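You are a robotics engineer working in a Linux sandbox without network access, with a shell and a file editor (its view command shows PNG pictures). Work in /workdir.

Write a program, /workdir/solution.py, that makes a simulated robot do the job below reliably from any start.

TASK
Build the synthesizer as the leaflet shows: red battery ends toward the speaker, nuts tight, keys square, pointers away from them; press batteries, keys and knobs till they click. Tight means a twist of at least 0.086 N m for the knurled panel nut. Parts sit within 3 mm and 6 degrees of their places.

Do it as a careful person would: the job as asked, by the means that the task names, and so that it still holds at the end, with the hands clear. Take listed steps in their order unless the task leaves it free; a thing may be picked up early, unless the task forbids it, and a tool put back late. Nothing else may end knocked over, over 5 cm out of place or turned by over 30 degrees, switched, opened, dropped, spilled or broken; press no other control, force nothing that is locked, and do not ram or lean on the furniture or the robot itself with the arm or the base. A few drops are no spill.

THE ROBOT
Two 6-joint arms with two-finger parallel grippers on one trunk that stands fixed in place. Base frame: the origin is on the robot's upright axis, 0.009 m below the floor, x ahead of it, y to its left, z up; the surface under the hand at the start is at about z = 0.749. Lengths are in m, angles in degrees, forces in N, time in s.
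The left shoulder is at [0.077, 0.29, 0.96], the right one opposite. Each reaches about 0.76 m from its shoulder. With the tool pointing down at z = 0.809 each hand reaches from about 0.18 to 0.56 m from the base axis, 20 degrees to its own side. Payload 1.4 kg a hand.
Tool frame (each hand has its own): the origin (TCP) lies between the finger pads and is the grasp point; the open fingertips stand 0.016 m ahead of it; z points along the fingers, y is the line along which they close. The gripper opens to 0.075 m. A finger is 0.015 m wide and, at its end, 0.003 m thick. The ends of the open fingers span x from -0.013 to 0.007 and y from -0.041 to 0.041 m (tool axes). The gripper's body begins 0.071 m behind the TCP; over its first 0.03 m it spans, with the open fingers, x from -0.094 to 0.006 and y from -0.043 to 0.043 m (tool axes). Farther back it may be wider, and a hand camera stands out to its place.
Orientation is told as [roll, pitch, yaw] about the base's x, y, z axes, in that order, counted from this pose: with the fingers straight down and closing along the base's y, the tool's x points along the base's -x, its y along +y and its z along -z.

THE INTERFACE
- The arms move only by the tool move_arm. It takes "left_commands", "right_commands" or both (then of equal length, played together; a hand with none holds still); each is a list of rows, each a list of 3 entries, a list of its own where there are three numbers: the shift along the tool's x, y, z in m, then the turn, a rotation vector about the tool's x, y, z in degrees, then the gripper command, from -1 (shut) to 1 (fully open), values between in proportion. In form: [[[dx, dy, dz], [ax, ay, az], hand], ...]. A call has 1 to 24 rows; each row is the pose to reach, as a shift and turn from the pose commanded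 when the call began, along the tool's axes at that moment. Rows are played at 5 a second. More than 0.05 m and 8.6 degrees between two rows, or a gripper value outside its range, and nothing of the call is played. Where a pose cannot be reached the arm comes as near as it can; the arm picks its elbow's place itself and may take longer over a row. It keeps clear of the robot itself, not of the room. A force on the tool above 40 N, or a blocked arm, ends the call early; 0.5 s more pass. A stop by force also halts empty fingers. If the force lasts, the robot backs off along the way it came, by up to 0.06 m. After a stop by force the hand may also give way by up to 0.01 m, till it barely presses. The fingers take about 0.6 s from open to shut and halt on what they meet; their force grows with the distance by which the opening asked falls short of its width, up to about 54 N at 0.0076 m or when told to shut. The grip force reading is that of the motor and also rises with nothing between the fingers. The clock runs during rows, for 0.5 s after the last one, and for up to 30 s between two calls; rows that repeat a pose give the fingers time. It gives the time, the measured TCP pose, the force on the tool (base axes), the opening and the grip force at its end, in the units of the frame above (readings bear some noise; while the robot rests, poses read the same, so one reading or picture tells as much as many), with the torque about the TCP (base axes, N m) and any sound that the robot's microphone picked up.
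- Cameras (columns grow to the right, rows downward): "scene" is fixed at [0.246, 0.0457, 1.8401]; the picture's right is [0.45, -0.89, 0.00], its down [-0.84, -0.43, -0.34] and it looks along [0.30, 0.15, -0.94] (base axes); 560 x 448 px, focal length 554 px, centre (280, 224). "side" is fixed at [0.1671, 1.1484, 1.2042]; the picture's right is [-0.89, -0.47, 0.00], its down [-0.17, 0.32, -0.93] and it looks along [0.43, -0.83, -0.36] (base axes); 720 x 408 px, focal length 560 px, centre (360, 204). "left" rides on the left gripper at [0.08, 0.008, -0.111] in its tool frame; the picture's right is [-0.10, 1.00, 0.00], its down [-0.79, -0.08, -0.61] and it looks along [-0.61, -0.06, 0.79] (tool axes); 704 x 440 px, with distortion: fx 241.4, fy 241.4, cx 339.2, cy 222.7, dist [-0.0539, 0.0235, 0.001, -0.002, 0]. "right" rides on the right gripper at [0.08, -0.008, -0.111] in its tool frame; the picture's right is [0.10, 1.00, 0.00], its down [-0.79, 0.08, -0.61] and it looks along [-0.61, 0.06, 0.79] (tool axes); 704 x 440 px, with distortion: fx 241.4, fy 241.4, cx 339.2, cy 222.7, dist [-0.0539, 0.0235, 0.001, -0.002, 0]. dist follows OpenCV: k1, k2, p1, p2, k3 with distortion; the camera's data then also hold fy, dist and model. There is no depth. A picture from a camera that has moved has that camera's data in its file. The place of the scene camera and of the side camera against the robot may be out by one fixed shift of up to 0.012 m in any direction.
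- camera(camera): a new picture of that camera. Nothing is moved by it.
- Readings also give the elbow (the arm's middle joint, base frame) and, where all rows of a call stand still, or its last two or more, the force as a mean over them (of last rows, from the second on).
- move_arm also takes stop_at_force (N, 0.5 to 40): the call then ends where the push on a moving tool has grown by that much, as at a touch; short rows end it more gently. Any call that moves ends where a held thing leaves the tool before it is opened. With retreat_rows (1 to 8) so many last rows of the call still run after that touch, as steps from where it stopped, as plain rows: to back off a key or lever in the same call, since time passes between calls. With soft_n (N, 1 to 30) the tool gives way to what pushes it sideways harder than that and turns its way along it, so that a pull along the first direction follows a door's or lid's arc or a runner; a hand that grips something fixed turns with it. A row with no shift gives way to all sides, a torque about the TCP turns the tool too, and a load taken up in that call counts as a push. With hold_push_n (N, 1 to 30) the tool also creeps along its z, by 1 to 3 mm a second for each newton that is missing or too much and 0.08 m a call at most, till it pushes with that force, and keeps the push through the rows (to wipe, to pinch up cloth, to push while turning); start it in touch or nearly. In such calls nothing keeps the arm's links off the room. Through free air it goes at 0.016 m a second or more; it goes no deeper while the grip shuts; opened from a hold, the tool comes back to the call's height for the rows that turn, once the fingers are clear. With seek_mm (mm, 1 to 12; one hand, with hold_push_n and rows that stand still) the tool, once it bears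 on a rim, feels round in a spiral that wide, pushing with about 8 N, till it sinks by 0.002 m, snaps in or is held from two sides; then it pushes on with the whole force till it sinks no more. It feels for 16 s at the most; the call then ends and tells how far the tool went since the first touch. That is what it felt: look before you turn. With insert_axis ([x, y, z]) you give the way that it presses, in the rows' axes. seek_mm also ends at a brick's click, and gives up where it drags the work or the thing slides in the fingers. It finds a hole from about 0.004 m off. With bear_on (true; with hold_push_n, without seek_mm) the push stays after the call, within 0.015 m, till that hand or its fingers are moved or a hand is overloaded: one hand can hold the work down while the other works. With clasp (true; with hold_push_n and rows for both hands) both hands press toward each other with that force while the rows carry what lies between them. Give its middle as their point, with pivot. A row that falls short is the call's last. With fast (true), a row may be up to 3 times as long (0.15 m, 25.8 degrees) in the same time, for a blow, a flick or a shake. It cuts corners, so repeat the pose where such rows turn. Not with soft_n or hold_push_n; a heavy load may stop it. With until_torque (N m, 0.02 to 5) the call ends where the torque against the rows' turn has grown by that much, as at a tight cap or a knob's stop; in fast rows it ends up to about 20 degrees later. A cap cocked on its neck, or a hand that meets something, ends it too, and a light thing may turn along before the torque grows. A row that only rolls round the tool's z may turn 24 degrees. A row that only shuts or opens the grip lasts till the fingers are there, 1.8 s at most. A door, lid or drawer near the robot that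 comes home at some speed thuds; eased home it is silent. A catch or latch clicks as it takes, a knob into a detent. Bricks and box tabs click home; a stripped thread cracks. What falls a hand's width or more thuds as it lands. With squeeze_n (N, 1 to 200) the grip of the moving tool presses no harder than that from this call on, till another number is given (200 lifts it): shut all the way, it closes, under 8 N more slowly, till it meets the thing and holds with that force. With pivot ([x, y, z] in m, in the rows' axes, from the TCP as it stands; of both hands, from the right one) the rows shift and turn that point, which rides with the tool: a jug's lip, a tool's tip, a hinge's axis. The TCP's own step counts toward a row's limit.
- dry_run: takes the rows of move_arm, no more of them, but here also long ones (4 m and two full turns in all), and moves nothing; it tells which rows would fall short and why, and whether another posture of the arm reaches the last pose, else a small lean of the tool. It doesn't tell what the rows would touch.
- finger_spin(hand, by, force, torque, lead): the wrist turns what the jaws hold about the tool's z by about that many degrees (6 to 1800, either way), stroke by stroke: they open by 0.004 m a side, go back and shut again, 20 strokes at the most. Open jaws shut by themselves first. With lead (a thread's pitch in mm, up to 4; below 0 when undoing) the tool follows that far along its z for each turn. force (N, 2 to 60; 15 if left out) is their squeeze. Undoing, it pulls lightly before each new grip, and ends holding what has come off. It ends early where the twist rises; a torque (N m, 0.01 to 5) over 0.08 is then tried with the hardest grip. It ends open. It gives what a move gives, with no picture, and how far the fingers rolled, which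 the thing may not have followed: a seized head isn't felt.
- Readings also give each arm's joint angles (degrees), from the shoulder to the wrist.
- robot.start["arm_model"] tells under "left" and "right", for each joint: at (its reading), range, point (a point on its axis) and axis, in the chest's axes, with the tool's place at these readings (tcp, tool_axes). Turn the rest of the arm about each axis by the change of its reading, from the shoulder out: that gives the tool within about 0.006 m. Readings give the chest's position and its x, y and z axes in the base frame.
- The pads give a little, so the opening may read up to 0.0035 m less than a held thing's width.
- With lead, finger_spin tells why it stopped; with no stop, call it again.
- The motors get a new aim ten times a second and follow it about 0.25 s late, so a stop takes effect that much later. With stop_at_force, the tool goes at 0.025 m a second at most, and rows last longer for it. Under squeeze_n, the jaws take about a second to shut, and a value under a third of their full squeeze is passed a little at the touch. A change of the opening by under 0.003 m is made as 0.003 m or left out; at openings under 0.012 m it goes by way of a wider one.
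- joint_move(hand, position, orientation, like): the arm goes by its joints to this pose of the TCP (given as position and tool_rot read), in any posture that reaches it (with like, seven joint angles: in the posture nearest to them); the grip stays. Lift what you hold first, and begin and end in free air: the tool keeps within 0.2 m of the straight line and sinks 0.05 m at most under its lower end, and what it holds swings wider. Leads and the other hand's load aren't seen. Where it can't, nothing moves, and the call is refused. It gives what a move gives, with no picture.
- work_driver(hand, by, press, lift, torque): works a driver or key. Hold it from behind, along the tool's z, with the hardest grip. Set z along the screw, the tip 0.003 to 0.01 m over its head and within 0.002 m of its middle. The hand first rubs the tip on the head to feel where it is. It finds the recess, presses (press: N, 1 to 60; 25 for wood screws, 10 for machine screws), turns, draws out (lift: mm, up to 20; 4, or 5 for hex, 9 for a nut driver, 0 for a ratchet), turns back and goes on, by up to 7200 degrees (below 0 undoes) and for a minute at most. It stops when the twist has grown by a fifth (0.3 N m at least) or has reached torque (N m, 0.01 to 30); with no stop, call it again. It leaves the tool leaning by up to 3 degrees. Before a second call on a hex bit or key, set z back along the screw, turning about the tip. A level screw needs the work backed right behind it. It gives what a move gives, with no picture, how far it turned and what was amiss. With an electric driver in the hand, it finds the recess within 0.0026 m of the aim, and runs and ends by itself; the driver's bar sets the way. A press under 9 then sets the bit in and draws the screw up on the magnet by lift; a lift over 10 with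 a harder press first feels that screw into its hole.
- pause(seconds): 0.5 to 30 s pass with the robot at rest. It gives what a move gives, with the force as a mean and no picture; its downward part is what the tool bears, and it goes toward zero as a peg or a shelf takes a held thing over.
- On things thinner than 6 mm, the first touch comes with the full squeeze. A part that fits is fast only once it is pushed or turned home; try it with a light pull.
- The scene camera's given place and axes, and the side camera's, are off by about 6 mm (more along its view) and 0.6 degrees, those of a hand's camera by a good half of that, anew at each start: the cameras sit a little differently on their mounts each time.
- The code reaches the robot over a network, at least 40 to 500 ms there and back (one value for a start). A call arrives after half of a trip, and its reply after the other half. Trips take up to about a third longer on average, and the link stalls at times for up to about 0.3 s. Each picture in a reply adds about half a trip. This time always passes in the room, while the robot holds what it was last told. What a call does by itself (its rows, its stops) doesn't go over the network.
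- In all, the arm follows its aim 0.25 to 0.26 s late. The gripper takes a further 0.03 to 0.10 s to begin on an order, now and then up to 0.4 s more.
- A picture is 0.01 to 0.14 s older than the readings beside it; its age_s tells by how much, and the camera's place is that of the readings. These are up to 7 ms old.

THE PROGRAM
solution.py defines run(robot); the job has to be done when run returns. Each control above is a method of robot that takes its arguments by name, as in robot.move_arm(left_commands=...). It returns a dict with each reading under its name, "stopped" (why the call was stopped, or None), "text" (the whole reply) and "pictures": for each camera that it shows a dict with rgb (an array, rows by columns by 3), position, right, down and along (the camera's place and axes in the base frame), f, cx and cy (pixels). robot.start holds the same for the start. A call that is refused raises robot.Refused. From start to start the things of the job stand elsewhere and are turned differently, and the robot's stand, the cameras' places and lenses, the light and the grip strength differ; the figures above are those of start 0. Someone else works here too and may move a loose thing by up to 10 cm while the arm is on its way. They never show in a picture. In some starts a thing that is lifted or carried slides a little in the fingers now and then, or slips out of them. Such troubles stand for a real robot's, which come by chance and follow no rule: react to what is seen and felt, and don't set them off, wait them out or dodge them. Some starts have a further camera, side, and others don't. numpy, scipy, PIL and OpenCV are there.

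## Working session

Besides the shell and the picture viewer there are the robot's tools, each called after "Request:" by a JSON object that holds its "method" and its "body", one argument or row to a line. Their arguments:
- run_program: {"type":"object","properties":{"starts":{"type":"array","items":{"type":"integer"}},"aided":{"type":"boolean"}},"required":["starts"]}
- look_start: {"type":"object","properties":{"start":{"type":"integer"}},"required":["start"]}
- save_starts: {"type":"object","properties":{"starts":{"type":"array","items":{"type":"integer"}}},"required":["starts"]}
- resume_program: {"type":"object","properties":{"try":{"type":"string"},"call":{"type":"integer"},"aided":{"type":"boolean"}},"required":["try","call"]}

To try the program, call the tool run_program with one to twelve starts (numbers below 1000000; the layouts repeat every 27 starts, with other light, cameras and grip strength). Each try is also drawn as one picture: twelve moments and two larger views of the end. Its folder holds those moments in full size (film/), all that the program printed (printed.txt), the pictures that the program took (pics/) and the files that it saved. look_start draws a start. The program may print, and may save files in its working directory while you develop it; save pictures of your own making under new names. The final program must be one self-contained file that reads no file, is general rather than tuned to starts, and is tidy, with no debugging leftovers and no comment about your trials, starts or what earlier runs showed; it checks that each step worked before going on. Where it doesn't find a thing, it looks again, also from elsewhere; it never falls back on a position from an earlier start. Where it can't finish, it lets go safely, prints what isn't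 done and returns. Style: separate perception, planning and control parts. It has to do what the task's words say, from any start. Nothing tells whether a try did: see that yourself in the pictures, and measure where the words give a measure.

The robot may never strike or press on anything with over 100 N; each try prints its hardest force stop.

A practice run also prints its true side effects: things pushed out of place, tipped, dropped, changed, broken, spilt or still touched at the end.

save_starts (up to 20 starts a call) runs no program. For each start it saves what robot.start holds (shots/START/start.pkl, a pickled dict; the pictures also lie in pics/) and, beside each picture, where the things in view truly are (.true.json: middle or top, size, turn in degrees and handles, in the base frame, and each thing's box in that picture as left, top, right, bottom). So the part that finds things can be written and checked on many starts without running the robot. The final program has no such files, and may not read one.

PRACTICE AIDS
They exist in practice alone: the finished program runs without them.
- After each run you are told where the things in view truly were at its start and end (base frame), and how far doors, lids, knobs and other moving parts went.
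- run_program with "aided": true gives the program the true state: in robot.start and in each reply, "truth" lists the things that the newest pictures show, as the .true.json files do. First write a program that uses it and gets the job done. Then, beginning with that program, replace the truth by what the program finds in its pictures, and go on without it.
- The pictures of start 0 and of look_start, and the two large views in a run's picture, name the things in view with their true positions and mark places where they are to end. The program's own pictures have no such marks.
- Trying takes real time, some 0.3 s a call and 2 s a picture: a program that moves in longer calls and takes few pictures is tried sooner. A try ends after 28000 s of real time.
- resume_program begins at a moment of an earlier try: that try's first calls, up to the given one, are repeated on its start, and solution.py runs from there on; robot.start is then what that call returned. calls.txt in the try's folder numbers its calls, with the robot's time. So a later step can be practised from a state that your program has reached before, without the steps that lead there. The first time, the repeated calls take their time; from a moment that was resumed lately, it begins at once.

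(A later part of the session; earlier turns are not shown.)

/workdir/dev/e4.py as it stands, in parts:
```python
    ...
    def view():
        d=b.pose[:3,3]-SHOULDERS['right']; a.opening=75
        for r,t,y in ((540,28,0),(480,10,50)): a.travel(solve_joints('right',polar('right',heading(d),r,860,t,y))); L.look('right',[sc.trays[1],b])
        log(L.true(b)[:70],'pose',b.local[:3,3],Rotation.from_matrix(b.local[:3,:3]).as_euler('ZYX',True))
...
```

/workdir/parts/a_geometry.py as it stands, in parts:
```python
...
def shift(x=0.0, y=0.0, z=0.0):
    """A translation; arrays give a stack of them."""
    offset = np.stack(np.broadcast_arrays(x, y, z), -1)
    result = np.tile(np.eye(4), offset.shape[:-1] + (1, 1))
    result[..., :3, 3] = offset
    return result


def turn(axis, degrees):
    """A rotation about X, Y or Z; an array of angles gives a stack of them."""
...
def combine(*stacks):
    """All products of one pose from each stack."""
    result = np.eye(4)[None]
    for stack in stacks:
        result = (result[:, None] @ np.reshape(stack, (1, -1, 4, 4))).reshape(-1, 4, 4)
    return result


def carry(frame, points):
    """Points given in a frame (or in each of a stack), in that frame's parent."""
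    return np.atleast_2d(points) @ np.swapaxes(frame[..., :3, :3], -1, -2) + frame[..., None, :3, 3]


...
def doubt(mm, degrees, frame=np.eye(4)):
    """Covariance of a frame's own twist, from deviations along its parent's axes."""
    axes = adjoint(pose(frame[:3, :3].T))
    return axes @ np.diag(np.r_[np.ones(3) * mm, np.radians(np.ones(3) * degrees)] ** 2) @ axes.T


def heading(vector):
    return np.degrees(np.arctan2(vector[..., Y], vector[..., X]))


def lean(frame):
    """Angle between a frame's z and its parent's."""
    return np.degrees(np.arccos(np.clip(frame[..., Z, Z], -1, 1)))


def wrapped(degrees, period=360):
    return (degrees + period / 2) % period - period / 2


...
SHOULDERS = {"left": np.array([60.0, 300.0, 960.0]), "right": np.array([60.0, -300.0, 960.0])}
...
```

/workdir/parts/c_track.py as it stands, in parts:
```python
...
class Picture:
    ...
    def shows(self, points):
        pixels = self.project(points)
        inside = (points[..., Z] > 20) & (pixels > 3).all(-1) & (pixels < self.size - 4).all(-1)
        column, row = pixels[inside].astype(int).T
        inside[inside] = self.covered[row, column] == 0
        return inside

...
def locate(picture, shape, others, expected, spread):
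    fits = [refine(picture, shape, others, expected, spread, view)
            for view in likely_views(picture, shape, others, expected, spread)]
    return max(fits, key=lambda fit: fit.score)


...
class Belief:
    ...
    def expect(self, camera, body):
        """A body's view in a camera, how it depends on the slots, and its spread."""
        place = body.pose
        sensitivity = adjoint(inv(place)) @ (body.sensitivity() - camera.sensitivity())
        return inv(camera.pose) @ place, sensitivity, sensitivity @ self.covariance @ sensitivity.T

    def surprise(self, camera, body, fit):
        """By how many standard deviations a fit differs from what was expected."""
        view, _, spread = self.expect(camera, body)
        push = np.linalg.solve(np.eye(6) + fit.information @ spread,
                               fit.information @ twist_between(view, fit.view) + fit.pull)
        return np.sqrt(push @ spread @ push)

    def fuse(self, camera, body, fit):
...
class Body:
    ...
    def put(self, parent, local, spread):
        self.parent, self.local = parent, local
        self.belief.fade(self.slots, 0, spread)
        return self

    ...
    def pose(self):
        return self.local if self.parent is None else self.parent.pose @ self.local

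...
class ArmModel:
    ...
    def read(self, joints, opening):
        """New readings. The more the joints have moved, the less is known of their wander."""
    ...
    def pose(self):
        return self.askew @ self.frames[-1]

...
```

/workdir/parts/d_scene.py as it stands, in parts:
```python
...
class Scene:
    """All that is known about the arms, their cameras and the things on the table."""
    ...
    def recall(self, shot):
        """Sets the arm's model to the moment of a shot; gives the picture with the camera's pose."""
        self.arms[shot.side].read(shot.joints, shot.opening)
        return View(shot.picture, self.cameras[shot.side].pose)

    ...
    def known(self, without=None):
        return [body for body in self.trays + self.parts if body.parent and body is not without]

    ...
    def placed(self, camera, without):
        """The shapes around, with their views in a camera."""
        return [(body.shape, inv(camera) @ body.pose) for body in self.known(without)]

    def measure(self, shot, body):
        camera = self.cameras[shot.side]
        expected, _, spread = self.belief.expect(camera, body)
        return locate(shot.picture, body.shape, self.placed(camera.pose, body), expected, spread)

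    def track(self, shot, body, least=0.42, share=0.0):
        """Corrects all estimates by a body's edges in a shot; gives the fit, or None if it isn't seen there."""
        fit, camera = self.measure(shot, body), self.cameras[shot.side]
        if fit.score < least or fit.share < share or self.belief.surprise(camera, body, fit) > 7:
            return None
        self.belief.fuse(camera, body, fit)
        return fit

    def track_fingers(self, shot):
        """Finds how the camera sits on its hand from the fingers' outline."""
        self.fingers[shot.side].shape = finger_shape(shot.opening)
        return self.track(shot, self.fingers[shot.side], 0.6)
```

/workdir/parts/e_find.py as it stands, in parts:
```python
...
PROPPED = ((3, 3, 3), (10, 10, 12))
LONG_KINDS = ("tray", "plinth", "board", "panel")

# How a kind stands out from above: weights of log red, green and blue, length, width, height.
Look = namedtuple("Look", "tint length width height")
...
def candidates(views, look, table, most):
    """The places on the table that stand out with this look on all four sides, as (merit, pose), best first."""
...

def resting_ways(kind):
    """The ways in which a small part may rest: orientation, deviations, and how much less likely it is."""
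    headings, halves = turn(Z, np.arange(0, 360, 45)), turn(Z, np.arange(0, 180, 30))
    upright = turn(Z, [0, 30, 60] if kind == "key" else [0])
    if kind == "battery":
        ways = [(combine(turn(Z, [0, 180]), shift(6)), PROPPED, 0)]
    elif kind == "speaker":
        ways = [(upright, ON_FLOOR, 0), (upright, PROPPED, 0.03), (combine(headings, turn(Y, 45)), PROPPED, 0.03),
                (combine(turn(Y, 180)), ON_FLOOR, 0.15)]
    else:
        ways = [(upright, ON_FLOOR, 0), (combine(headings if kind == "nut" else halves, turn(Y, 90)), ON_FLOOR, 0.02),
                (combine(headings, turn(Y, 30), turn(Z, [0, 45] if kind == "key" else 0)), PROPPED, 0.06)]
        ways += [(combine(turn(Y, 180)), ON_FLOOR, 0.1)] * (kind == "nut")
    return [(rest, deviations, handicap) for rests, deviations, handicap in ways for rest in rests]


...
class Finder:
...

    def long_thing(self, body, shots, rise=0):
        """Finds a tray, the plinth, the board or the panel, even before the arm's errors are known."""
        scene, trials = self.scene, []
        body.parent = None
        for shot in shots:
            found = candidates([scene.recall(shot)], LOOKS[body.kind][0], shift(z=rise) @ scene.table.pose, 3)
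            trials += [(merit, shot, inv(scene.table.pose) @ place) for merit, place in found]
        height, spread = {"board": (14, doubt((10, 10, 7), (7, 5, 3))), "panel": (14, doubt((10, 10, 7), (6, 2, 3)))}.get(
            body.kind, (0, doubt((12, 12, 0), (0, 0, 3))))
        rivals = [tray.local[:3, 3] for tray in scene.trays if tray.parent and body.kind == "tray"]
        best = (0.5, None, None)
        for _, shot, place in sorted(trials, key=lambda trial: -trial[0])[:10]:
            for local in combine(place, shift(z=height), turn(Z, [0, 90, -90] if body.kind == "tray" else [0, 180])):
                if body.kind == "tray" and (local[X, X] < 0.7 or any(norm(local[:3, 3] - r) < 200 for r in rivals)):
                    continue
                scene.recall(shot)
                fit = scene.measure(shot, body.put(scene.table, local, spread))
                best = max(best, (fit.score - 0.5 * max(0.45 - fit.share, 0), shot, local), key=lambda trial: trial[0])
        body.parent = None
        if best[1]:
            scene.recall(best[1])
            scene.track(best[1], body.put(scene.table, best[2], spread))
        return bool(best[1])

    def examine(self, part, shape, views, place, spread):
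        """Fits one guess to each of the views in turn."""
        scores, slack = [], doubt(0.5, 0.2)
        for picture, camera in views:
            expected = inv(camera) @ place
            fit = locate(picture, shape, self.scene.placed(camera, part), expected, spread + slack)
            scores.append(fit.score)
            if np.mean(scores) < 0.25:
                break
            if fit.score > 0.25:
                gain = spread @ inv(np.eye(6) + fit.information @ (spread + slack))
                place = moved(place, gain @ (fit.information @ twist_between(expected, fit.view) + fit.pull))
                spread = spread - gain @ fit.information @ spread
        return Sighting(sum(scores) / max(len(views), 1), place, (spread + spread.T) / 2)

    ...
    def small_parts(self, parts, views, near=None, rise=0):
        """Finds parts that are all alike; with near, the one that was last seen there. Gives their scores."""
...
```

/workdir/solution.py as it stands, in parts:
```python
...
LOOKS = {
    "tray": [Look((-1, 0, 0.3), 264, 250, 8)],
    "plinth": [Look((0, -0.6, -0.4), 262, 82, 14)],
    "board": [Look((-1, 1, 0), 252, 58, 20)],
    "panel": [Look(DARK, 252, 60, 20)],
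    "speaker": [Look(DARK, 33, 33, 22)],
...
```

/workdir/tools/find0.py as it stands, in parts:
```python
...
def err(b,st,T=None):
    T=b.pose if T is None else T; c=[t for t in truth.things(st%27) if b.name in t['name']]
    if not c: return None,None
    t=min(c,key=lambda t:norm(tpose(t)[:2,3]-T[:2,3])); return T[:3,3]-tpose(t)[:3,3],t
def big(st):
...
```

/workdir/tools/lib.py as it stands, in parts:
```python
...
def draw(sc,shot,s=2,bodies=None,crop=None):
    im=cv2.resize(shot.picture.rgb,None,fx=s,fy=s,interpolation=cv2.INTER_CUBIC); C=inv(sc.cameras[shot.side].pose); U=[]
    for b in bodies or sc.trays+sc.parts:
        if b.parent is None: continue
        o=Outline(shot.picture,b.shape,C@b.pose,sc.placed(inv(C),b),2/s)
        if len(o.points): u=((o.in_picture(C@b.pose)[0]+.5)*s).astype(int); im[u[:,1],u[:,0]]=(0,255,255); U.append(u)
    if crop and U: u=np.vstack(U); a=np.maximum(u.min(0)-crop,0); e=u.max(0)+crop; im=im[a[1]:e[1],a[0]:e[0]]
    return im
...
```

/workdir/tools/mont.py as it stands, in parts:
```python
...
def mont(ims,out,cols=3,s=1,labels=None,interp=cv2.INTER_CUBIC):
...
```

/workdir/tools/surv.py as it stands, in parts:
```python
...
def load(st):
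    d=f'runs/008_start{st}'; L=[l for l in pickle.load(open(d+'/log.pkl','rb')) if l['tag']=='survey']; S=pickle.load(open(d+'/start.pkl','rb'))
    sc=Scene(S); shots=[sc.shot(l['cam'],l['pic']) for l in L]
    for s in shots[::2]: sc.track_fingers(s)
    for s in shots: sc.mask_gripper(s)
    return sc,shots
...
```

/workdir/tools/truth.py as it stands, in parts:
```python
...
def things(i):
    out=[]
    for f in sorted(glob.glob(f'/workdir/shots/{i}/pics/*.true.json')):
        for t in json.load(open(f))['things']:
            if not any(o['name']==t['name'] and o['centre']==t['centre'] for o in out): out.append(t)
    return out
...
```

```bash
cd /workdir && for f in lib replay surv find0 plan0 truth mont; do echo "## $f"; cat tools/$f.py; done; ls runs | head -50; ls runs/014*/
```

```text
## lib
import os; os.environ['OPENBLAS_NUM_THREADS']='1'
import sys,glob,pickle,time,json; sys.path[:0]=['/workdir/tools']
for _f in sorted(glob.glob('/workdir/parts/[a-y]_*.py')): exec(compile(open(_f).read(),_f,'exec'))
from mont import mont; import truth
cv2.setNumThreads(1); np.set_printoptions(precision=2,suppress=True,linewidth=170)
def draw(sc,shot,s=2,bodies=None,crop=None):
    im=cv2.resize(shot.picture.rgb,None,fx=s,fy=s,interpolation=cv2.INTER_CUBIC); C=inv(sc.cameras[shot.side].pose); U=[]
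    for b in bodies or sc.trays+sc.parts:
        if b.parent is None: continue
        o=Outline(shot.picture,b.shape,C@b.pose,sc.placed(inv(C),b),2/s)
        if len(o.points): u=((o.in_picture(C@b.pose)[0]+.5)*s).astype(int); im[u[:,1],u[:,0]]=(0,255,255); U.append(u)
    if crop and U: u=np.vstack(U); a=np.maximum(u.min(0)-crop,0); e=u.max(0)+crop; im=im[a[1]:e[1],a[0]:e[0]]
    return im
def tpose(t):
    T=shift(*np.multiply(t['centre'],1000))@turn(Z,t['yaw']); k=t['name'].split()[-1]
    return T@{'plinth':shift(z=-33),'board':shift(z=-12),'panel':shift(z=-1.5)}.get(k,np.eye(4))
## replay
exec(open('/workdir/tools/lib.py').read())
def records(run):
    f=open(f'/workdir/runs/{run}/replies.pkl','rb'); S=pickle.load(f); R=[]
    try:
        while 1: R.append(pickle.load(f))
    except Exception: pass
    return S,R
def decode(r): return {**r,'pictures':{c:{**p,'rgb':cv2.imdecode(p['rgb'],1)} for c,p in r['pictures'].items()}}
class End(BaseException): pass
class Fake:
    class Refused(Exception): pass
    def __init__(s,run,upto=10**9): s.start,s.R=records(run); s.R=s.R[:upto]; s.n=0; s.last=s.start
    def __getattr__(s,name):
        def call(**kw):
            while name=='camera' and s.n<len(s.R) and s.R[s.n][0]!='camera': s.n+=1
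            if s.n>=len(s.R): raise End
            if name!='camera' and s.R[s.n][0]=='camera': return s.last
            r=s.R[s.n][2]; s.n+=1
            if isinstance(r,str): raise s.Refused(r)
            if name!='camera': s.last=r
            return decode(r)
        return call
def dev(*names):
    for n in names: exec(compile(open(f'/workdir/dev/{n}.py').read(),n,'exec'),globals())
def replay(run,upto=10**9):
    os.chdir(f'/workdir/runs/{run}')
    try: main(Fake(run,upto))
    except End: pass
    finally: os.chdir('/workdir')
## surv
exec(open('/workdir/tools/lib.py').read())
def load(st):
    d=f'runs/008_start{st}'; L=[l for l in pickle.load(open(d+'/log.pkl','rb')) if l['tag']=='survey']; S=pickle.load(open(d+'/start.pkl','rb'))
    sc=Scene(S); shots=[sc.shot(l['cam'],l['pic']) for l in L]
    for s in shots[::2]: sc.track_fingers(s)
    for s in shots: sc.mask_gripper(s)
    return sc,shots
def aided(sc,shots,st):
    for b in (sc.plinth,sc.board,sc.panel):
        T=tpose([t for t in truth.things(st%27) if b.name in t['name']][0])
        if b is sc.plinth: z=T[2,3]
        b.put(sc.table,shift(z=-z)@T,{'plinth':doubt((1,1,0),(0,0,1)),'panel':doubt((1,1,2),(0,0,1)),'board':doubt(3,(3,7,1))}[b.kind])
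    for s in shots[4:8]+shots[:4]+shots[:7:-1]:
        sc.recall(s)
        for b in (sc.plinth,sc.board,sc.panel):
            f=sc.measure(s,b)
            if f.share>.3 and f.score>.48: sc.belief.fuse(sc.cameras[s.side],b,f)
## find0
exec(open('/workdir/tools/surv.py').read())
def err(b,st,T=None):
    T=b.pose if T is None else T; c=[t for t in truth.things(st%27) if b.name in t['name']]
    if not c: return None,None
    t=min(c,key=lambda t:norm(tpose(t)[:2,3]-T[:2,3])); return T[:3,3]-tpose(t)[:3,3],t
def big(st):
    sc,shots=load(st); F=Finder(sc); L=[s for s in shots if s.side=='left']; R=[s for s in shots if s.side=='right']; out=[]
    def through(b,S):
        n=0
        for s in sorted(S,key=lambda s:norm(sc.recall(s).camera[:3,3]-b.pose[:3,3])):
            sc.recall(s); n+=sc.track(s,b,.47,.25) is not None
        return n
    for b,S in ((sc.plinth,L),(sc.board,L),(sc.trays[0],L[:5]),(sc.panel,R),(sc.trays[1],R[:4])):
        t0=time.time(); ok=F.long_thing(b,S); n=ok and (through(b,L),through(b,R)); e,t=err(b,st)
        out.append(f'{b.kind} {n} {time.time()-t0:.1f}s '+(f"{e[:2].round(0)} {wrapped(heading(b.pose[:,0])-t['yaw']):.0f}" if t else f'{b.pose[:2,3].round()} {heading(b.pose[:,0]):.0f}'))
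    print(st,' | '.join(out),sc.panel.local[2,3].round(1),lean(sc.panel.pose).round(1)); return sc,shots,F
if __name__=='__main__':
    for st in map(int,sys.argv[1:]): big(st)
## plan0
exec(open('/workdir/tools/lib.py').read())
def scene_from_truth(i):
    sc=Scene(truth.start(i)); th=truth.things(i); z=tpose(th[[t['name'] for t in th].index('synthesizer plinth')])[2,3]
    sc.table.local=shift(z=z)
    for t in th:
        for b in sc.parts:
            if b.parent is None and b.name in t['name']: b.put(sc.table,shift(z=-z)@tpose(t),doubt(1,1)); break
    sc.trays[1].put(sc.table,sc.panel.local@turn(Z,90)@shift(-95.5,0,-18),doubt(1,1)); sc.trays[0].put(sc.table,sc.trays[1].local@shift(0,590),doubt(1,1))
    return sc
def say(sc,b,m):
    T=b.pose@m.grasp.grips; p=(m.grasp.grips@[0,0,12,1])[:2]
    return f"{m.side[0]}{'F' if m.final else 'r'} {m.cost:.1f} t{180-lean(T):.0f}"+(f" w{m.grasp.width:.0f} x{p[0]:.0f}" if b.kind in('board','panel') else '')
if __name__=='__main__':
  for i in map(int,sys.argv[1:]):
    sc=scene_from_truth(i); pl=Planner(sc); t0=time.time(); out=[]
    m=pl.next_move(sc.plinth,pl.work_places()); out.append(f'{m.goal[:2,3].round()} {heading(m.goal[:,0]):.0f} '+say(sc,sc.plinth,m)); sc.plinth.local=inv(sc.table.pose)@m.goal
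    RO=turn(Z,np.arange(0,360,15))
    for b,seat,sym in [(sc.board,shift(z=41),np.eye(4)),(sc.panel,shift(z=53),np.eye(4)),(sc.nuts[0],shift(-118,0,66),RO),(sc.knobs[0],shift(-60,13,64),np.eye(4)),(sc.keys[0],shift(0,-14,62),RO[::6])]:
        if b.parent is None: continue
        m=pl.next_move(b,combine(sc.plinth.pose,seat,sym)); out.append(b.kind[:2]+':'+say(sc,b,m)); b.put(sc.plinth,seat,doubt(1,1))
    print(i,' | '.join(out),f'{time.time()-t0:.0f}s',flush=True)
## truth
import json,glob,pickle
def things(i):
    out=[]
    for f in sorted(glob.glob(f'/workdir/shots/{i}/pics/*.true.json')):
        for t in json.load(open(f))['things']:
            if not any(o['name']==t['name'] and o['centre']==t['centre'] for o in out): out.append(t)
    return out
def start(i): return pickle.load(open(f'/workdir/shots/{i}/start.pkl','rb'))
## mont
import numpy as np, cv2
def mont(ims,out,cols=3,s=1,labels=None,interp=cv2.INTER_CUBIC):
    ims=[cv2.resize(np.ascontiguousarray(i),None,fx=s,fy=s,interpolation=interp if s>=1 else cv2.INTER_AREA) for i in ims]
    h=max(i.shape[0] for i in ims);w=max(i.shape[1] for i in ims)
    cols=min(cols,len(ims))
    W=np.zeros((h*((len(ims)+cols-1)//cols),w*cols,3),np.uint8)
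    for k,i in enumerate(ims):
        if i.ndim==2: i=np.dstack([i]*3)
        i=np.ascontiguousarray(i)
        if labels is not None: cv2.putText(i,str(labels[k]),(3,14),0,.5,(255,255,0),1)
        W[k//cols*h:k//cols*h+i.shape[0],k%cols*w:k%cols*w+i.shape[1]]=i
    cv2.imwrite(out,W[...,::-1])
003_start0
005_start1
005_start13
005_start2
005_start9
006_start17
006_start2
007_start17
007_start2
007_start5
008_start28
008_start33
008_start36
008_start39
008_start49
008_start53
009_start24
009_start5
009_start8
010_start5
011_start5
012_start5
013_start5
014_start13
014_start20
014_start6
runs/014_start13/:
calls.txt
film
film.png
log.txt
pics
printed.txt
replies.pkl
solution.py

runs/014_start20/:
calls.txt
film
film.png
log.txt
pats.pkl
pics
printed.txt
replies.pkl
solution.py

runs/014_start6/:
calls.txt
film
film.png
log.txt
pics
printed.txt
replies.pkl
solution.py
```

View /workdir/start0/pics/000_scene.png

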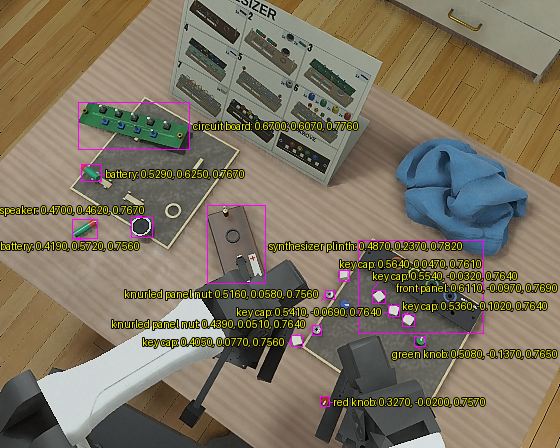

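```bash
cd /workdir && cat > /tmp/v.py <<'E'
exec(open('/workdir/tools/surv.py').read())
sc,shots=load(39)
mont([s.picture.rgb[:330] for s in shots],'/tmp/a.png',3,.9,labels=[f'{i} {s.side}' for i,s in enumerate(shots)])
for t in truth.things(39%27): print(t['name'],np.round(np.multiply(t['centre'],1000)),t['yaw'],t['tilt'])
E
python /tmp/v.py
```

```text
synthesizer plinth [431. 119. 782.] -179.0 0
speaker [346. 389. 759.] -85.0 0
circuit board [629. 314. 779.] -104.0 0
front panel [ 529. -258.  768.] -105.0 0
battery [552. 329. 764.] -131.0 9
battery [406. 307. 756.] 78.0 9
knurled panel nut [ 221. -246.  755.] 179.0 0
knurled panel nut [ 372. -201.  763.] 75.0 0
key cap [ 504. -138.  763.] -68.0 0
key cap [ 465. -189.  763.] -105.0 0
key cap [ 452. -238.  763.] -105.0 0
key cap [ 439. -286.  763.] -105.0 0
key cap [ 426. -334.  763.] -105.0 0
red knob [392. -65. 758.] 160.0 90
yellow knob [ 295. -164.  758.] -99.0 86
green knob [ 417. -177.  765.] -69.0 0
```

View /tmp/a.png

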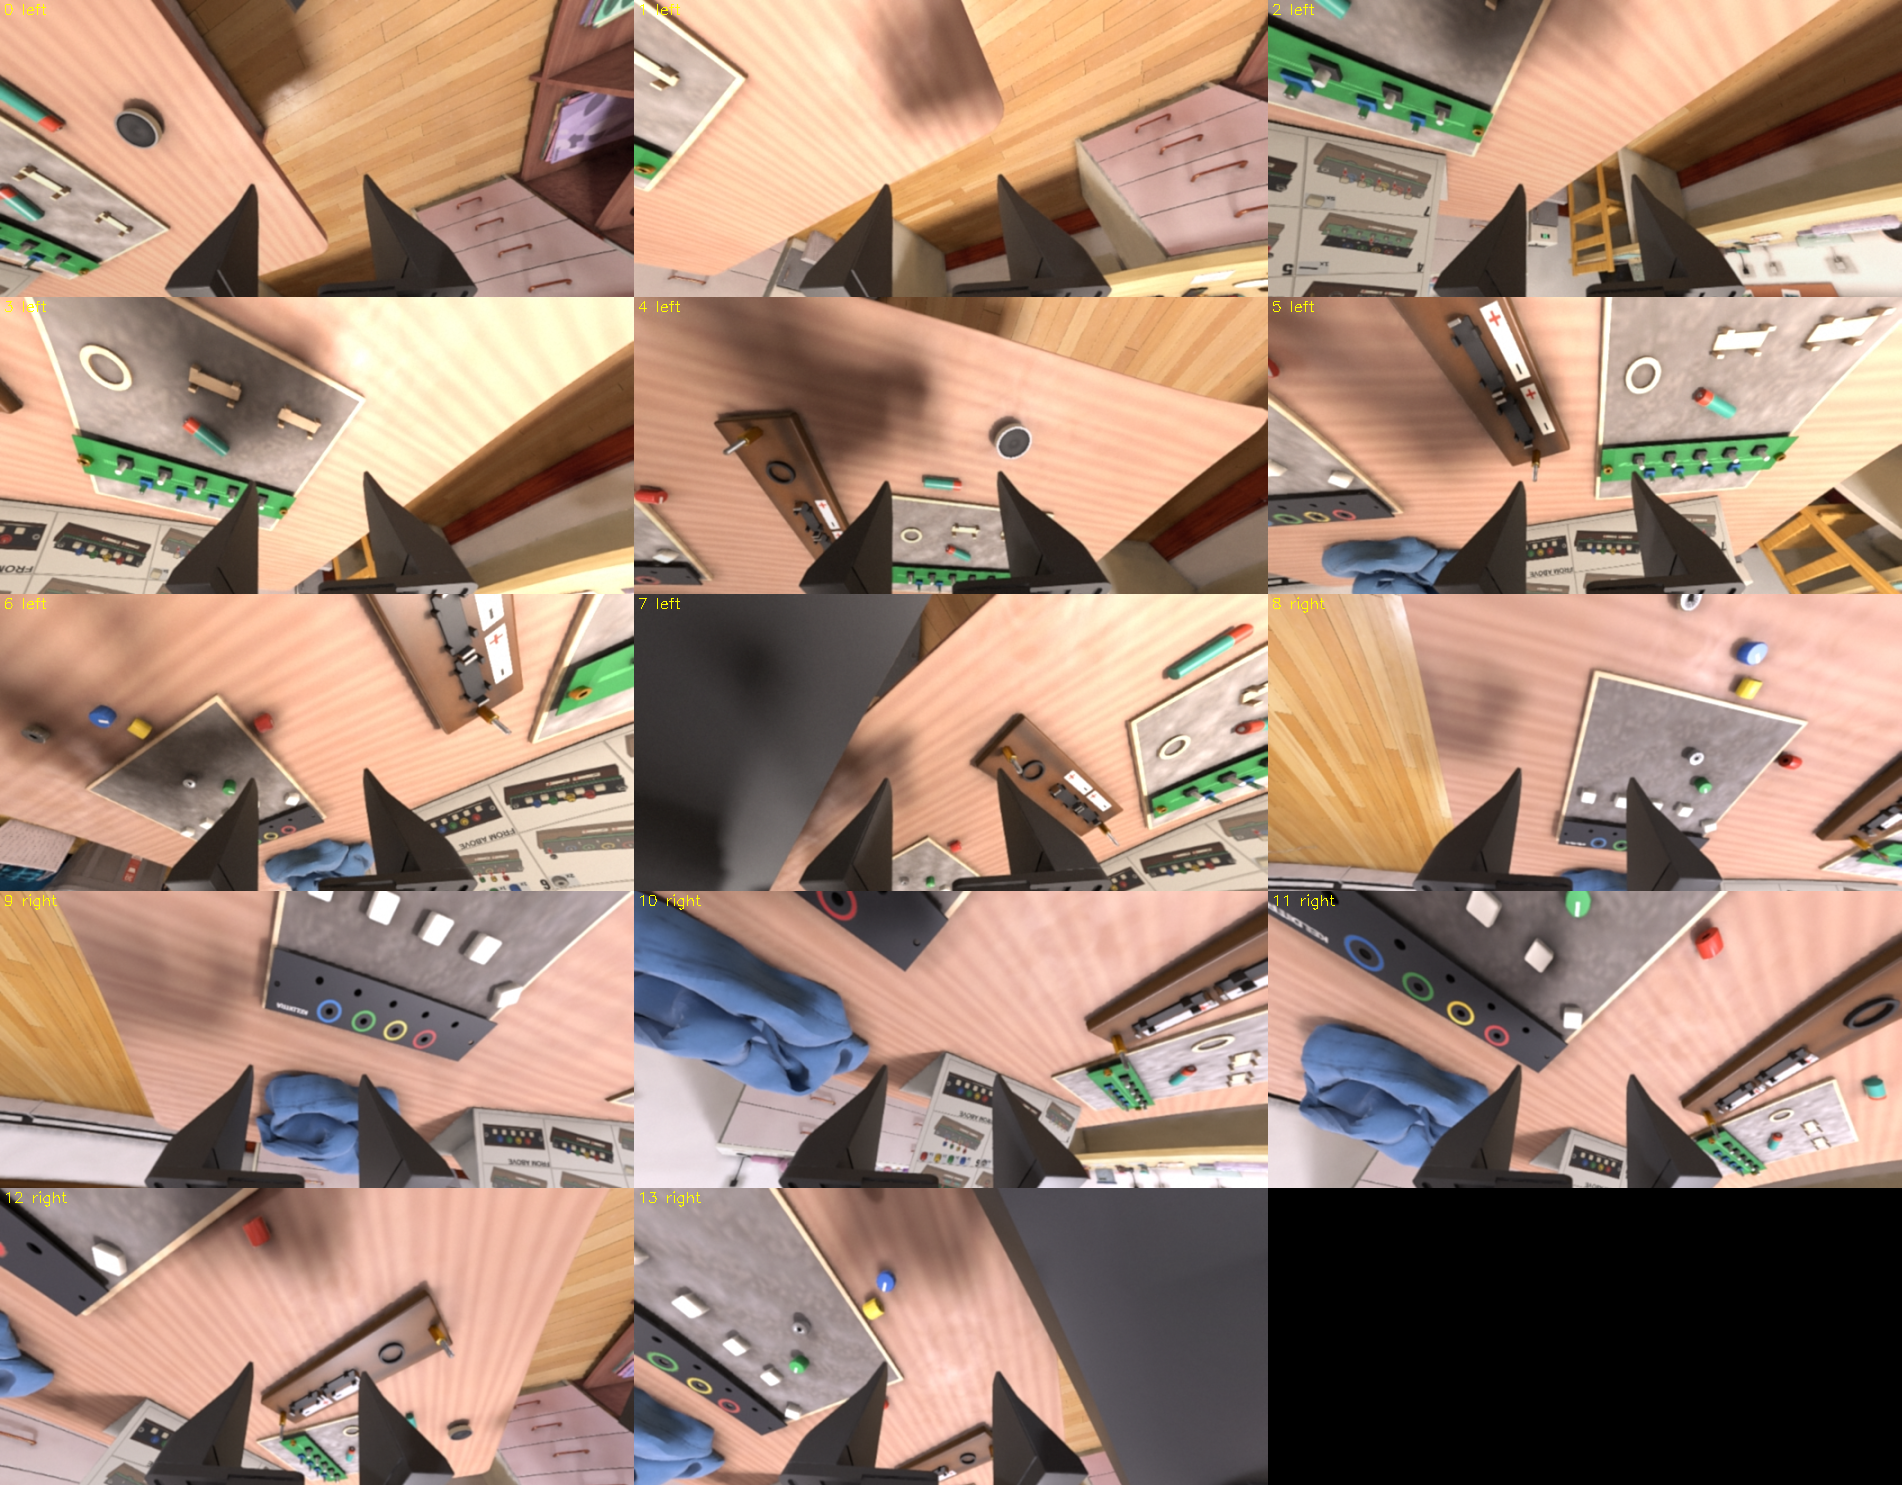

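```bash
cd /workdir && cat > /tmp/v.py <<'E'
exec(open('/workdir/tools/find0.py').read().split("if __name__")[0])
for st,kind in ((39,'plinth'),(49,'plinth'),(53,'board'),(28,'plinth'),(33,'plinth')):
    sc,shots=load(st); b=getattr(sc,kind); print(st,kind)
    for i,s in enumerate(shots+[None,None]):
        V=[sc.recall(s)] if s else [sc.recall(x) for x in (shots[:8] if i==14 else shots)]
        C=candidates(V,LOOKS[kind][0],sc.table.pose,3); o=[]
        for m,p in C:
            e,t=err(b,st,p); dy=wrapped(heading(p[:,0])-t['yaw'],180)
            if norm(e[:2])<60 and abs(dy)<15:
                r=''
                if s:
                    height, spread = {"board": (14, doubt((10, 10, 7), (7, 5, 3)))}.get(kind, (0, doubt((12, 12, 0), (0, 0, 3))))
                    loc=inv(sc.table.pose)@p@shift(z=height)@turn(Z,180*(abs(wrapped(heading(p[:,0])-t['yaw']))>90))
                    f=sc.measure(s,b.put(sc.table,loc,spread)); b.parent=None; r=f'fit {f.score:.2f} sh {f.share:.2f}'
                o.append(f'*{m:.2f} {e[:2].round()} {dy:.0f} {r}')
            else: o.append(f'{m:.2f}')
        if any('*' in x for x in o) or not s: print('  ',i,o)
E
python /tmp/v.py
```

```text
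39 plinth
   7 ['*0.40 [-23.  19.] 5 fit 0.65 sh 0.82', '0.38', '0.35']
   12 ['*0.59 [  1. -15.] -4 fit 0.60 sh 0.79', '0.39', '0.37']
   14 ['*0.63 [-11.   1.] -1 ', '0.50', '0.41']
   15 ['0.55', '*0.50 [ -7. -15.] -4 ', '0.49']
49 plinth
   7 ['0.36', '*0.34 [-23.   9.] -2 fit 0.71 sh 0.83', '0.33']
   12 ['*0.40 [ -7. -17.] 1 fit 0.76 sh 0.80', '0.33', '0.32']
   14 ['*0.58 [-7. -5.] -2 ', '0.50', '0.47']
   15 ['0.51', '*0.48 [ -7. -23.] -2 ', '0.45']
53 board
   2 ['0.24', '0.23', '*0.20 [ 18. -12.] 8 fit 0.67 sh 0.81']
   14 ['0.26', '0.24', '0.24']
   15 ['0.25', '*0.24 [18. -9.] 8 ', '0.24']
28 plinth
   7 ['*0.40 [-18. -19.] -0 fit 0.74 sh 0.84', '0.35', '0.33']
   12 ['0.45', '*0.44 [  6. -12.] -3 fit 0.70 sh 0.65', '0.37']
   14 ['*0.50 [ -2. -19.] 3 ', '0.43', '0.43']
   15 ['*0.45 [ -6. -25.] -6 ', '0.42', '0.41']
33 plinth
   5 ['*0.43 [ 28. -25.] 12 fit 0.66 sh 0.80', '0.42', '0.42']
   14 ['*0.50 [ 0. -3.] 3 ', '0.45', '0.41']
   15 ['*0.46 [ 0. -4.] 3 ', '0.45', '0.42']
```

```bash
cd /workdir && python - <<'E'
import re
s=open('parts/e_find.py').read()
a=s.index('    def long_thing'); b=s.index('    def examine')
s=s[:a]+'''    def long_thing(self, body, shots, rise=0):
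        """Finds a tray, the plinth, the board or the panel, even before the arms' errors are known."""
        scene = self.scene
        body.parent = None
        views = [scene.recall(shot) for shot in shots]
        groups = [[index] for index in range(len(shots))]
        groups += [[index for index, shot in enumerate(shots) if shot.side == side] for side in SHOULDERS]
        height, spread = RESTS.get(body.kind, (0, doubt((12, 12, 0), (0, 0, 3))))
        rivals = [tray.pose[:3, 3] for tray in scene.trays if tray.parent and body.kind == "tray"]
        trials = []
        for group in filter(None, groups):
            found = candidates([views[index] for index in group], LOOKS[body.kind][0], shift(z=rise) @ scene.table.pose, 3)
            for merit, place in found:
                marks = carry(place @ shift(z=height), body.shape.centres)
                nearest = sorted(group, key=lambda index: -clearness(views[index], marks))[:3]
                trials += [(merit, shots[index], inv(scene.table.pose) @ place) for index in nearest
                           if all(norm(place[:3, 3] - rival) > 200 for rival in rivals)]
        best = (0.5, None, None)
        for count, (_, shot, place) in enumerate(sorted(trials, key=lambda trial: -trial[0])):
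            if count >= 8 and best[0] > 0.66:
                break
            scene.recall(shot)
            for local in combine(place, shift(z=height), turn(Z, [0, 90, -90] if body.kind == "tray" else [0, 180])):
                if body.kind != "tray" or local[X, X] > 0.7:
                    fit = scene.measure(shot, body.put(scene.table, local, spread))
                    best = max(best, (fit.score - 0.6 * max(0.45 - fit.share, 0), shot, local), key=lambda trial: trial[0])
        body.parent = None
        if best[1]:
            scene.recall(best[1])
            scene.track(best[1], body.put(scene.table, best[2], spread))
        self.best=best[0]
        return bool(best[1])

'''+s[b:]
s=s.replace('''LONG_KINDS = ("tray", "plinth", "board", "panel")
''','''LONG_KINDS = ("tray", "plinth", "board", "panel")
RESTS = {"board": (14, doubt((10, 10, 7), (7, 5, 3))), "panel": (14, doubt((10, 10, 7), (6, 2, 3)))}
''')
s=s.replace('''def resting_ways(kind):''','''def clearness(view, points):
    """Grows with the share of the points that a view shows, and with their nearness."""
    points = carry(inv(view.camera), points)
    return (view.picture.shows(points) / np.sqrt(norm(points, axis=1))).mean()


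def resting_ways(kind):''')
open('parts/e_find.py','w').write(s)
s=open('tools/find0.py').read()
s=s.replace("{b.kind} {n} {time","{b.kind} {F.best:.2f} {n} {time")
open('tools/find0.py','w').write(s)
E
(python tools/find0.py 28 33 36 & python tools/find0.py 39 49 53; wait)
```

```text
39 plinth 0.70 (4, 3) 1.9s [4. 3.] -0 | board 0.74 (5, 2) 1.5s [4. 4.] 0 | tray 0.57 (3, 1) 1.6s [584. 329.] -14 | panel 0.83 (2, 4) 1.3s [4. 3.] 0 | tray 0.68 (1, 2) 0.8s [ 440. -230.] -15 17.6 1.6
49 plinth 0.78 (4, 4) 1.8s [-3. -1.] -0 | board 0.74 (4, 2) 1.2s [-4. -1.] -0 | tray 0.59 (7, 4) 1.8s [690. 337.] -27 | panel 0.82 (2, 4) 1.3s [-5.  2.] -0 | tray 0.68 (3, 4) 0.8s [ 552. -216.] -15 18.3 2.3
53 plinth 0.71 (4, 3) 1.9s [-7.  3.] -0 | board 0.50 False 4.5s [-374. -117.] -73 | tray 0.60 (4, 0) 1.7s [658. 471.] -17 | panel 0.84 (2, 5) 1.5s [-6.  4.] 0 | tray 0.81 (3, 5) 0.8s [524. -81.] -13 17.3 1.9
28 plinth 0.74 (3, 3) 1.9s [-4. -4.] -0 | board 0.80 (5, 1) 1.4s [-8. -3.] -0 | tray 0.67 (6, 0) 0.8s [580. 453.] -13 | panel 0.81 (2, 5) 1.3s [-8. -5.] -0 | tray 0.77 (4, 6) 0.8s [ 471. -104.] -11 18.4 1.7
33 plinth 0.75 (5, 3) 1.9s [1. 1.] 1 | board 0.74 (4, 1) 1.4s [-2.  0.] 1 | tray 0.57 (4, 0) 1.7s [481. 578.] 6 | panel 0.83 (0, 1) 1.4s [-2. -3.] -178 | tray 0.63 (4, 5) 1.7s [568.  18.] 8 -4.9 28.9
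36 plinth 0.65 (3, 2) 5.3s [3. 4.] 0 | board 0.73 (5, 2) 1.5s [-1.  7.] 1 | tray 0.65 (4, 2) 1.7s [573. 393.] 0 | panel 0.82 (2, 5) 1.3s [2. 7.] 1 | tray 0.74 (3, 4) 0.8s [ 541. -177.] -2 18.6 2.1
```

```bash
cd /workdir && cat > /tmp/v.py <<'E'
exec(open('/workdir/tools/find0.py').read().split("if __name__")[0])
ims=[]
om=Scene.track
def tr(self,shot,body,*a):
    if body.kind=='panel' and len(ims)<3:
        f=self.measure(shot,body); print(f.score,f.share,heading(body.pose[:,0]),self.belief.surprise(self.cameras[shot.side],body,f) if f.score else 0)
    r=om(self,shot,body,*a)
    if body.kind=='panel' and len(ims)<3: ims.append(draw(self,shot,1,[body])[:330]); print(r and r.score,lean(body.pose))
    return r
Scene.track=tr
big(33)
sc,shots=load(53); ims+=[s.picture.rgb[:330] for s in shots[1:4]]
mont(ims,'/tmp/a.png',3,.9)
E
python /tmp/v.py
```

```text
0.8412434375880712 0.4320388349514563 99.00000128751769 8.229918992033578
None 0.0
0.4188296859020387 0.3826086956521739 99.00000128751769 1.6831536310209618
None 0.0
0.9149004393036738 0.32857142857142857 99.00000128751769 8.576302406182965
None 0.0
33 plinth 0.75 (5, 3) 1.9s [1. 1.] 1 | board 0.74 (4, 1) 1.4s [-2.  0.] 1 | tray 0.57 (4, 0) 1.7s [481. 578.] 6 | panel 0.83 (0, 1) 1.5s [-2. -3.] -178 | tray 0.63 (4, 5) 1.5s [568.  18.] 8 -4.9 28.9
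```

View /tmp/a.png

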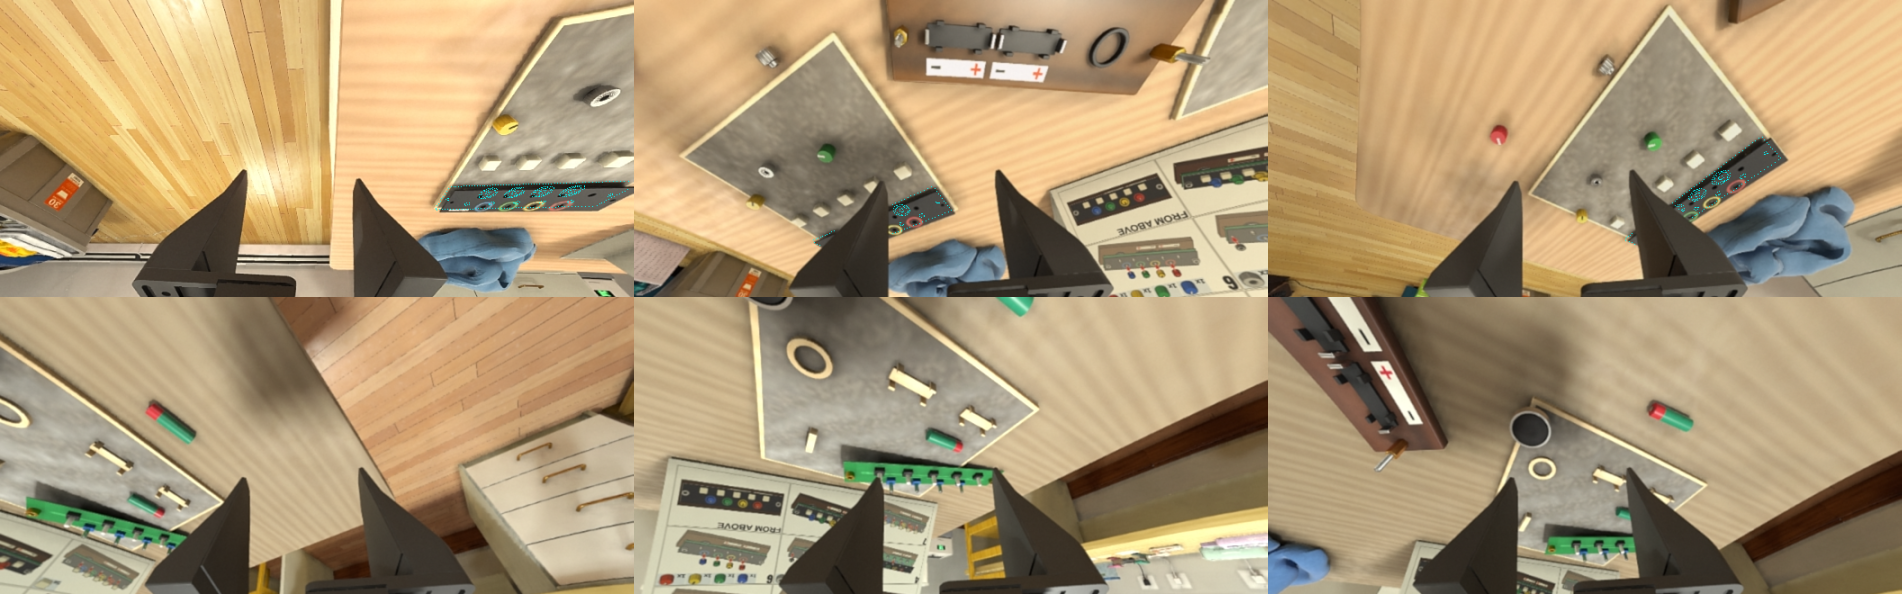

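```bash
cd /workdir && python - <<'E'
s=open('parts/d_scene.py').read()
a=s.index('    def measure'); b=s.index('    def track_fingers')
s=s[:a]+'''    def measure(self, shot, body):
        """Fits a body to a shot; a fit far from what was expected scores less."""
        camera = self.cameras[shot.side]
        expected, _, spread = self.belief.expect(camera, body)
        fit = locate(shot.picture, body.shape, self.placed(camera.pose, body), expected, spread)
        return fit._replace(score=fit.score and fit.score / (1 + (self.belief.surprise(camera, body, fit) / 8) ** 6))

    def track(self, shot, body, least=0.42, share=0.0):
        """Corrects all estimates by a body's edges in a shot; gives the fit, or None if it isn't seen there."""
        fit = self.measure(shot, body)
        if fit.score < least or fit.share < share:
            return None
        self.belief.fuse(self.cameras[shot.side], body, fit)
        return fit

'''+s[b:]
open('parts/d_scene.py','w').write(s)
s=open('parts/e_find.py').read()
s=s.replace("shift(z=rise) @ scene.table.pose, 3)\n            for merit","shift(z=rise) @ scene.table.pose, 4)\n            for merit")
open('parts/e_find.py','w').write(s)
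E
cat > tools/find1.py <<'E'
exec(open('/workdir/tools/find0.py').read().split("if __name__")[0])
for st in map(int,sys.argv[1:]):
    sc,shots,F=big(st); views=[sc.recall(s) for s in shots]
    for parts in [[sc.speaker],sc.batteries]+[[k] for k in sc.knobs]+[sc.keys,sc.nuts]:
        t0=time.time(); S=F.small_parts(parts,views); o=[]; free=list(parts); put=[]
        for tot,merit,s in S[:len(parts)+3]:
            e,t=err(parts[0],st,s.place); good=e is not None and norm(e[:2])<16
            o.append(f"{'*' if good else ''}{s.score:.2f}/{merit:.2f}"+(f"(t{lean(s.place):.0f}/{t['tilt']})" if good and (t['tilt'] or lean(s.place)>3) else ''))
            if free and all(norm(s.place[:3,3]-p)>12 for p in put): free.pop(0).put(sc.table,inv(sc.table.pose)@s.place,doubt(1,1)); put.append(s.place[:3,3])
        print('   ',parts[0].name,f'{time.time()-t0:.1f}s',*o)
E
(python tools/find1.py 28 33 36 > /tmp/o1 2>&1 & python tools/find1.py 39 49 53 > /tmp/o2 2>&1; wait); cat /tmp/o1 /tmp/o2
```

```text
28 plinth 0.74 (3, 3) 1.9s [-4. -4.] -0 | board 0.80 (5, 1) 1.4s [-8. -3.] -0 | tray 0.67 (6, 0) 0.8s [580. 453.] -13 | panel 0.81 (2, 5) 1.3s [-8. -5.] -0 | tray 0.77 (4, 6) 0.7s [ 471. -104.] -11 18.4 1.7
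    speaker 1.9s *0.76/0.58 0.39/0.41 0.28/0.62 0.32/0.41
    battery 0.5s *0.62/0.60(t0/9) 0.60/0.41 *0.48/0.69(t1/9) 0.48/0.44 0.32/0.44
    red knob 1.1s *0.57/0.59(t90/90) 0.35/0.62 0.36/0.37 0.16/0.35
    yellow knob 1.0s *0.58/0.58 0.48/0.36 0.34/0.31 0.20/0.34
    green knob 1.7s 0.54/0.34 0.53/0.32 *0.38/0.56 0.42/0.33
    blue knob 1.9s 0.64/0.61 0.56/0.50 0.41/0.54 0.38/0.49
    key 1.5s *0.80/0.64 *0.71/0.66 *0.71/0.61 *0.68/0.70 *0.59/0.69(t90/29) 0.46/0.50 0.39/0.50 0.37/0.52
    nut 6.0s 0.79/0.57 0.65/0.65 0.66/0.60 *0.60/0.60 0.56/0.65
33 plinth 0.75 (5, 3) 1.8s [1. 1.] 1 | board 0.73 (4, 1) 1.4s [-2.  0.] 1 | tray 0.57 (4, 0) 2.0s [481. 578.] 6 | panel 0.78 (0, 2) 1.3s [4. 1.] 1 | tray 0.63 (4, 5) 1.5s [566.  17.] 8 -9.5 27.2
    speaker 1.9s *0.74/0.77 0.33/0.48 0.30/0.47 0.13/0.62
    battery 0.4s *0.73/0.71(t1/90) *0.49/0.66(t0/9) 0.53/0.44 0.42/0.41 0.36/0.44
    red knob 1.2s *0.71/0.58 0.36/0.46 0.31/0.40 0.14/0.37
    yellow knob 0.8s *0.49/0.63 0.57/0.34 0.12/0.39 0.05/0.33
    green knob 1.3s *0.49/0.49 0.49/0.38 0.43/0.38 0.37/0.35
    blue knob 1.1s 0.71/0.61 0.47/0.50 0.42/0.47 0.41/0.47
    key 1.4s *0.57/0.53 0.50/0.51 0.45/0.53 *0.44/0.53 0.44/0.50 0.42/0.49 0.33/0.49 0.31/0.52
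    nut 11.5s 0.82/0.58 0.72/0.57 0.67/0.61 0.67/0.56 0.62/0.60
36 plinth 0.65 (3, 2) 6.1s [3. 4.] 0 | board 0.73 (5, 2) 1.4s [-1.  7.] 1 | tray 0.65 (4, 2) 2.1s [573. 393.] 0 | panel 0.82 (2, 5) 1.2s [2. 7.] 1 | tray 0.74 (3, 4) 0.7s [ 541. -177.] -2 18.6 2.1
    speaker 1.9s *0.76/0.68 0.38/0.44 0.34/0.46 0.24/0.64
    battery 0.4s *0.64/0.72(t1/9) *0.46/0.69(t1/9) 0.27/0.40 0.07/0.43 0.05/0.40
    red knob 1.1s *0.65/0.61 0.37/0.36 0.30/0.42 0.30/0.38
    yellow knob 1.1s *0.74/0.67 0.62/0.31 0.39/0.33 0.06/0.28
    green knob 0.7s 0.79/0.41 *0.68/0.65 0.54/0.31 0.48/0.34
    blue knob 0.7s 0.68/0.49 0.62/0.49 0.53/0.52 0.36/0.54
    key 2.1s *0.74/0.66 *0.73/0.60 *0.69/0.70 *0.68/0.70(t90/90) *0.68/0.59 0.55/0.53 0.42/0.51 0.36/0.69
    nut 8.3s 0.71/0.55 0.70/0.56 0.69/0.58 *0.64/0.70 *0.66/0.59
39 plinth 0.70 (4, 3) 1.8s [4. 3.] -0 | board 0.74 (5, 2) 1.5s [4. 4.] 0 | tray 0.57 (3, 1) 2.1s [584. 329.] -14 | panel 0.83 (2, 4) 1.3s [4. 3.] 0 | tray 0.68 (1, 2) 0.7s [ 440. -230.] -15 17.6 1.6
    speaker 1.6s *0.66/0.72 0.37/0.44 0.25/0.63 0.27/0.45
    battery 0.4s *0.52/0.65(t3/9) *0.51/0.55(t0/9) 0.42/0.40 0.14/0.37 0.06/0.37
    red knob 0.9s *0.54/0.64(t90/90) 0.38/0.39 0.35/0.35 0.23/0.30
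    yellow knob 0.7s *0.65/0.62(t90/86) 0.44/0.28 0.36/0.28 0.24/0.39
    green knob 1.1s 0.73/0.30 0.69/0.30 0.65/0.39 *0.51/0.56
    blue knob 0.8s 0.64/0.68 0.48/0.36 0.31/0.36 0.22/0.38
    key 1.5s *0.67/0.70 *0.64/0.66 *0.65/0.58 *0.52/0.67 *0.54/0.58(t90/0) 0.43/0.42 0.40/0.49 0.33/0.41
    nut 6.1s 0.71/0.52 0.54/0.63 0.52/0.64 0.46/0.70 0.45/0.66
49 plinth 0.78 (4, 4) 1.8s [-3. -1.] -0 | board 0.74 (4, 2) 1.1s [-4. -1.] -0 | tray 0.59 (7, 4) 2.0s [690. 337.] -27 | panel 0.82 (2, 4) 1.1s [-5.  2.] -0 | tray 0.68 (3, 4) 0.7s [ 552. -216.] -15 18.3 2.3
    speaker 1.7s *0.64/0.54(t49/49) 0.41/0.45 0.27/0.63 0.30/0.45
    battery 0.4s *0.61/0.63(t0/9) *0.63/0.54(t1/9) 0.52/0.29 0.38/0.29 0.11/0.39
    red knob 0.9s 0.71/0.28 *0.60/0.61 0.08/0.25 0.04/0.26
    yellow knob 0.8s *0.70/0.63 0.74/0.47 0.61/0.31 0.45/0.48
    green knob 1.1s 0.73/0.31 0.72/0.23 0.70/0.28 *0.39/0.62(t90/0)
    blue knob 0.9s 0.69/0.68 0.75/0.32 0.49/0.52 0.42/0.50
    key 1.2s *0.74/0.66 *0.71/0.68 *0.69/0.61 *0.65/0.64 *0.60/0.64 0.42/0.49 0.39/0.55 0.36/0.55
    nut 8.3s 0.78/0.54 0.71/0.56 *0.62/0.65 *0.55/0.67 0.55/0.61
53 plinth 0.71 (4, 3) 1.7s [-7.  3.] -0 | board 0.50 False 5.1s [-378. -149.] -73 | tray 0.60 (4, 0) 1.8s [658. 471.] -17 | panel 0.84 (2, 5) 1.2s [-6.  4.] 0 | tray 0.81 (3, 5) 0.7s [524. -81.] -13 17.3 1.9
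    speaker 2.0s *0.75/0.55 0.30/0.61 0.31/0.38 0.27/0.43
    battery 0.4s *0.56/0.74(t0/9) *0.50/0.56(t1/9) 0.38/0.36 0.29/0.40 0.32/0.30
    red knob 0.8s *0.61/0.62 0.59/0.30 0.56/0.29 0.43/0.26
    yellow knob 0.9s *0.66/0.76(t90/86) 0.55/0.27 0.24/0.39 0.18/0.29
    green knob 0.9s 0.74/0.26 *0.53/0.56 0.55/0.22 0.26/0.22
    blue knob 0.9s 0.70/0.63 0.49/0.34 0.32/0.40 0.09/0.31
    key 2.1s *0.77/0.65 *0.69/0.65 *0.68/0.70(t40/35) *0.64/0.57 *0.57/0.53 0.41/0.47 0.34/0.51 0.23/0.52
    nut 6.9s 0.75/0.54 *0.67/0.66 0.64/0.55 0.60/0.60 0.57/0.56
```

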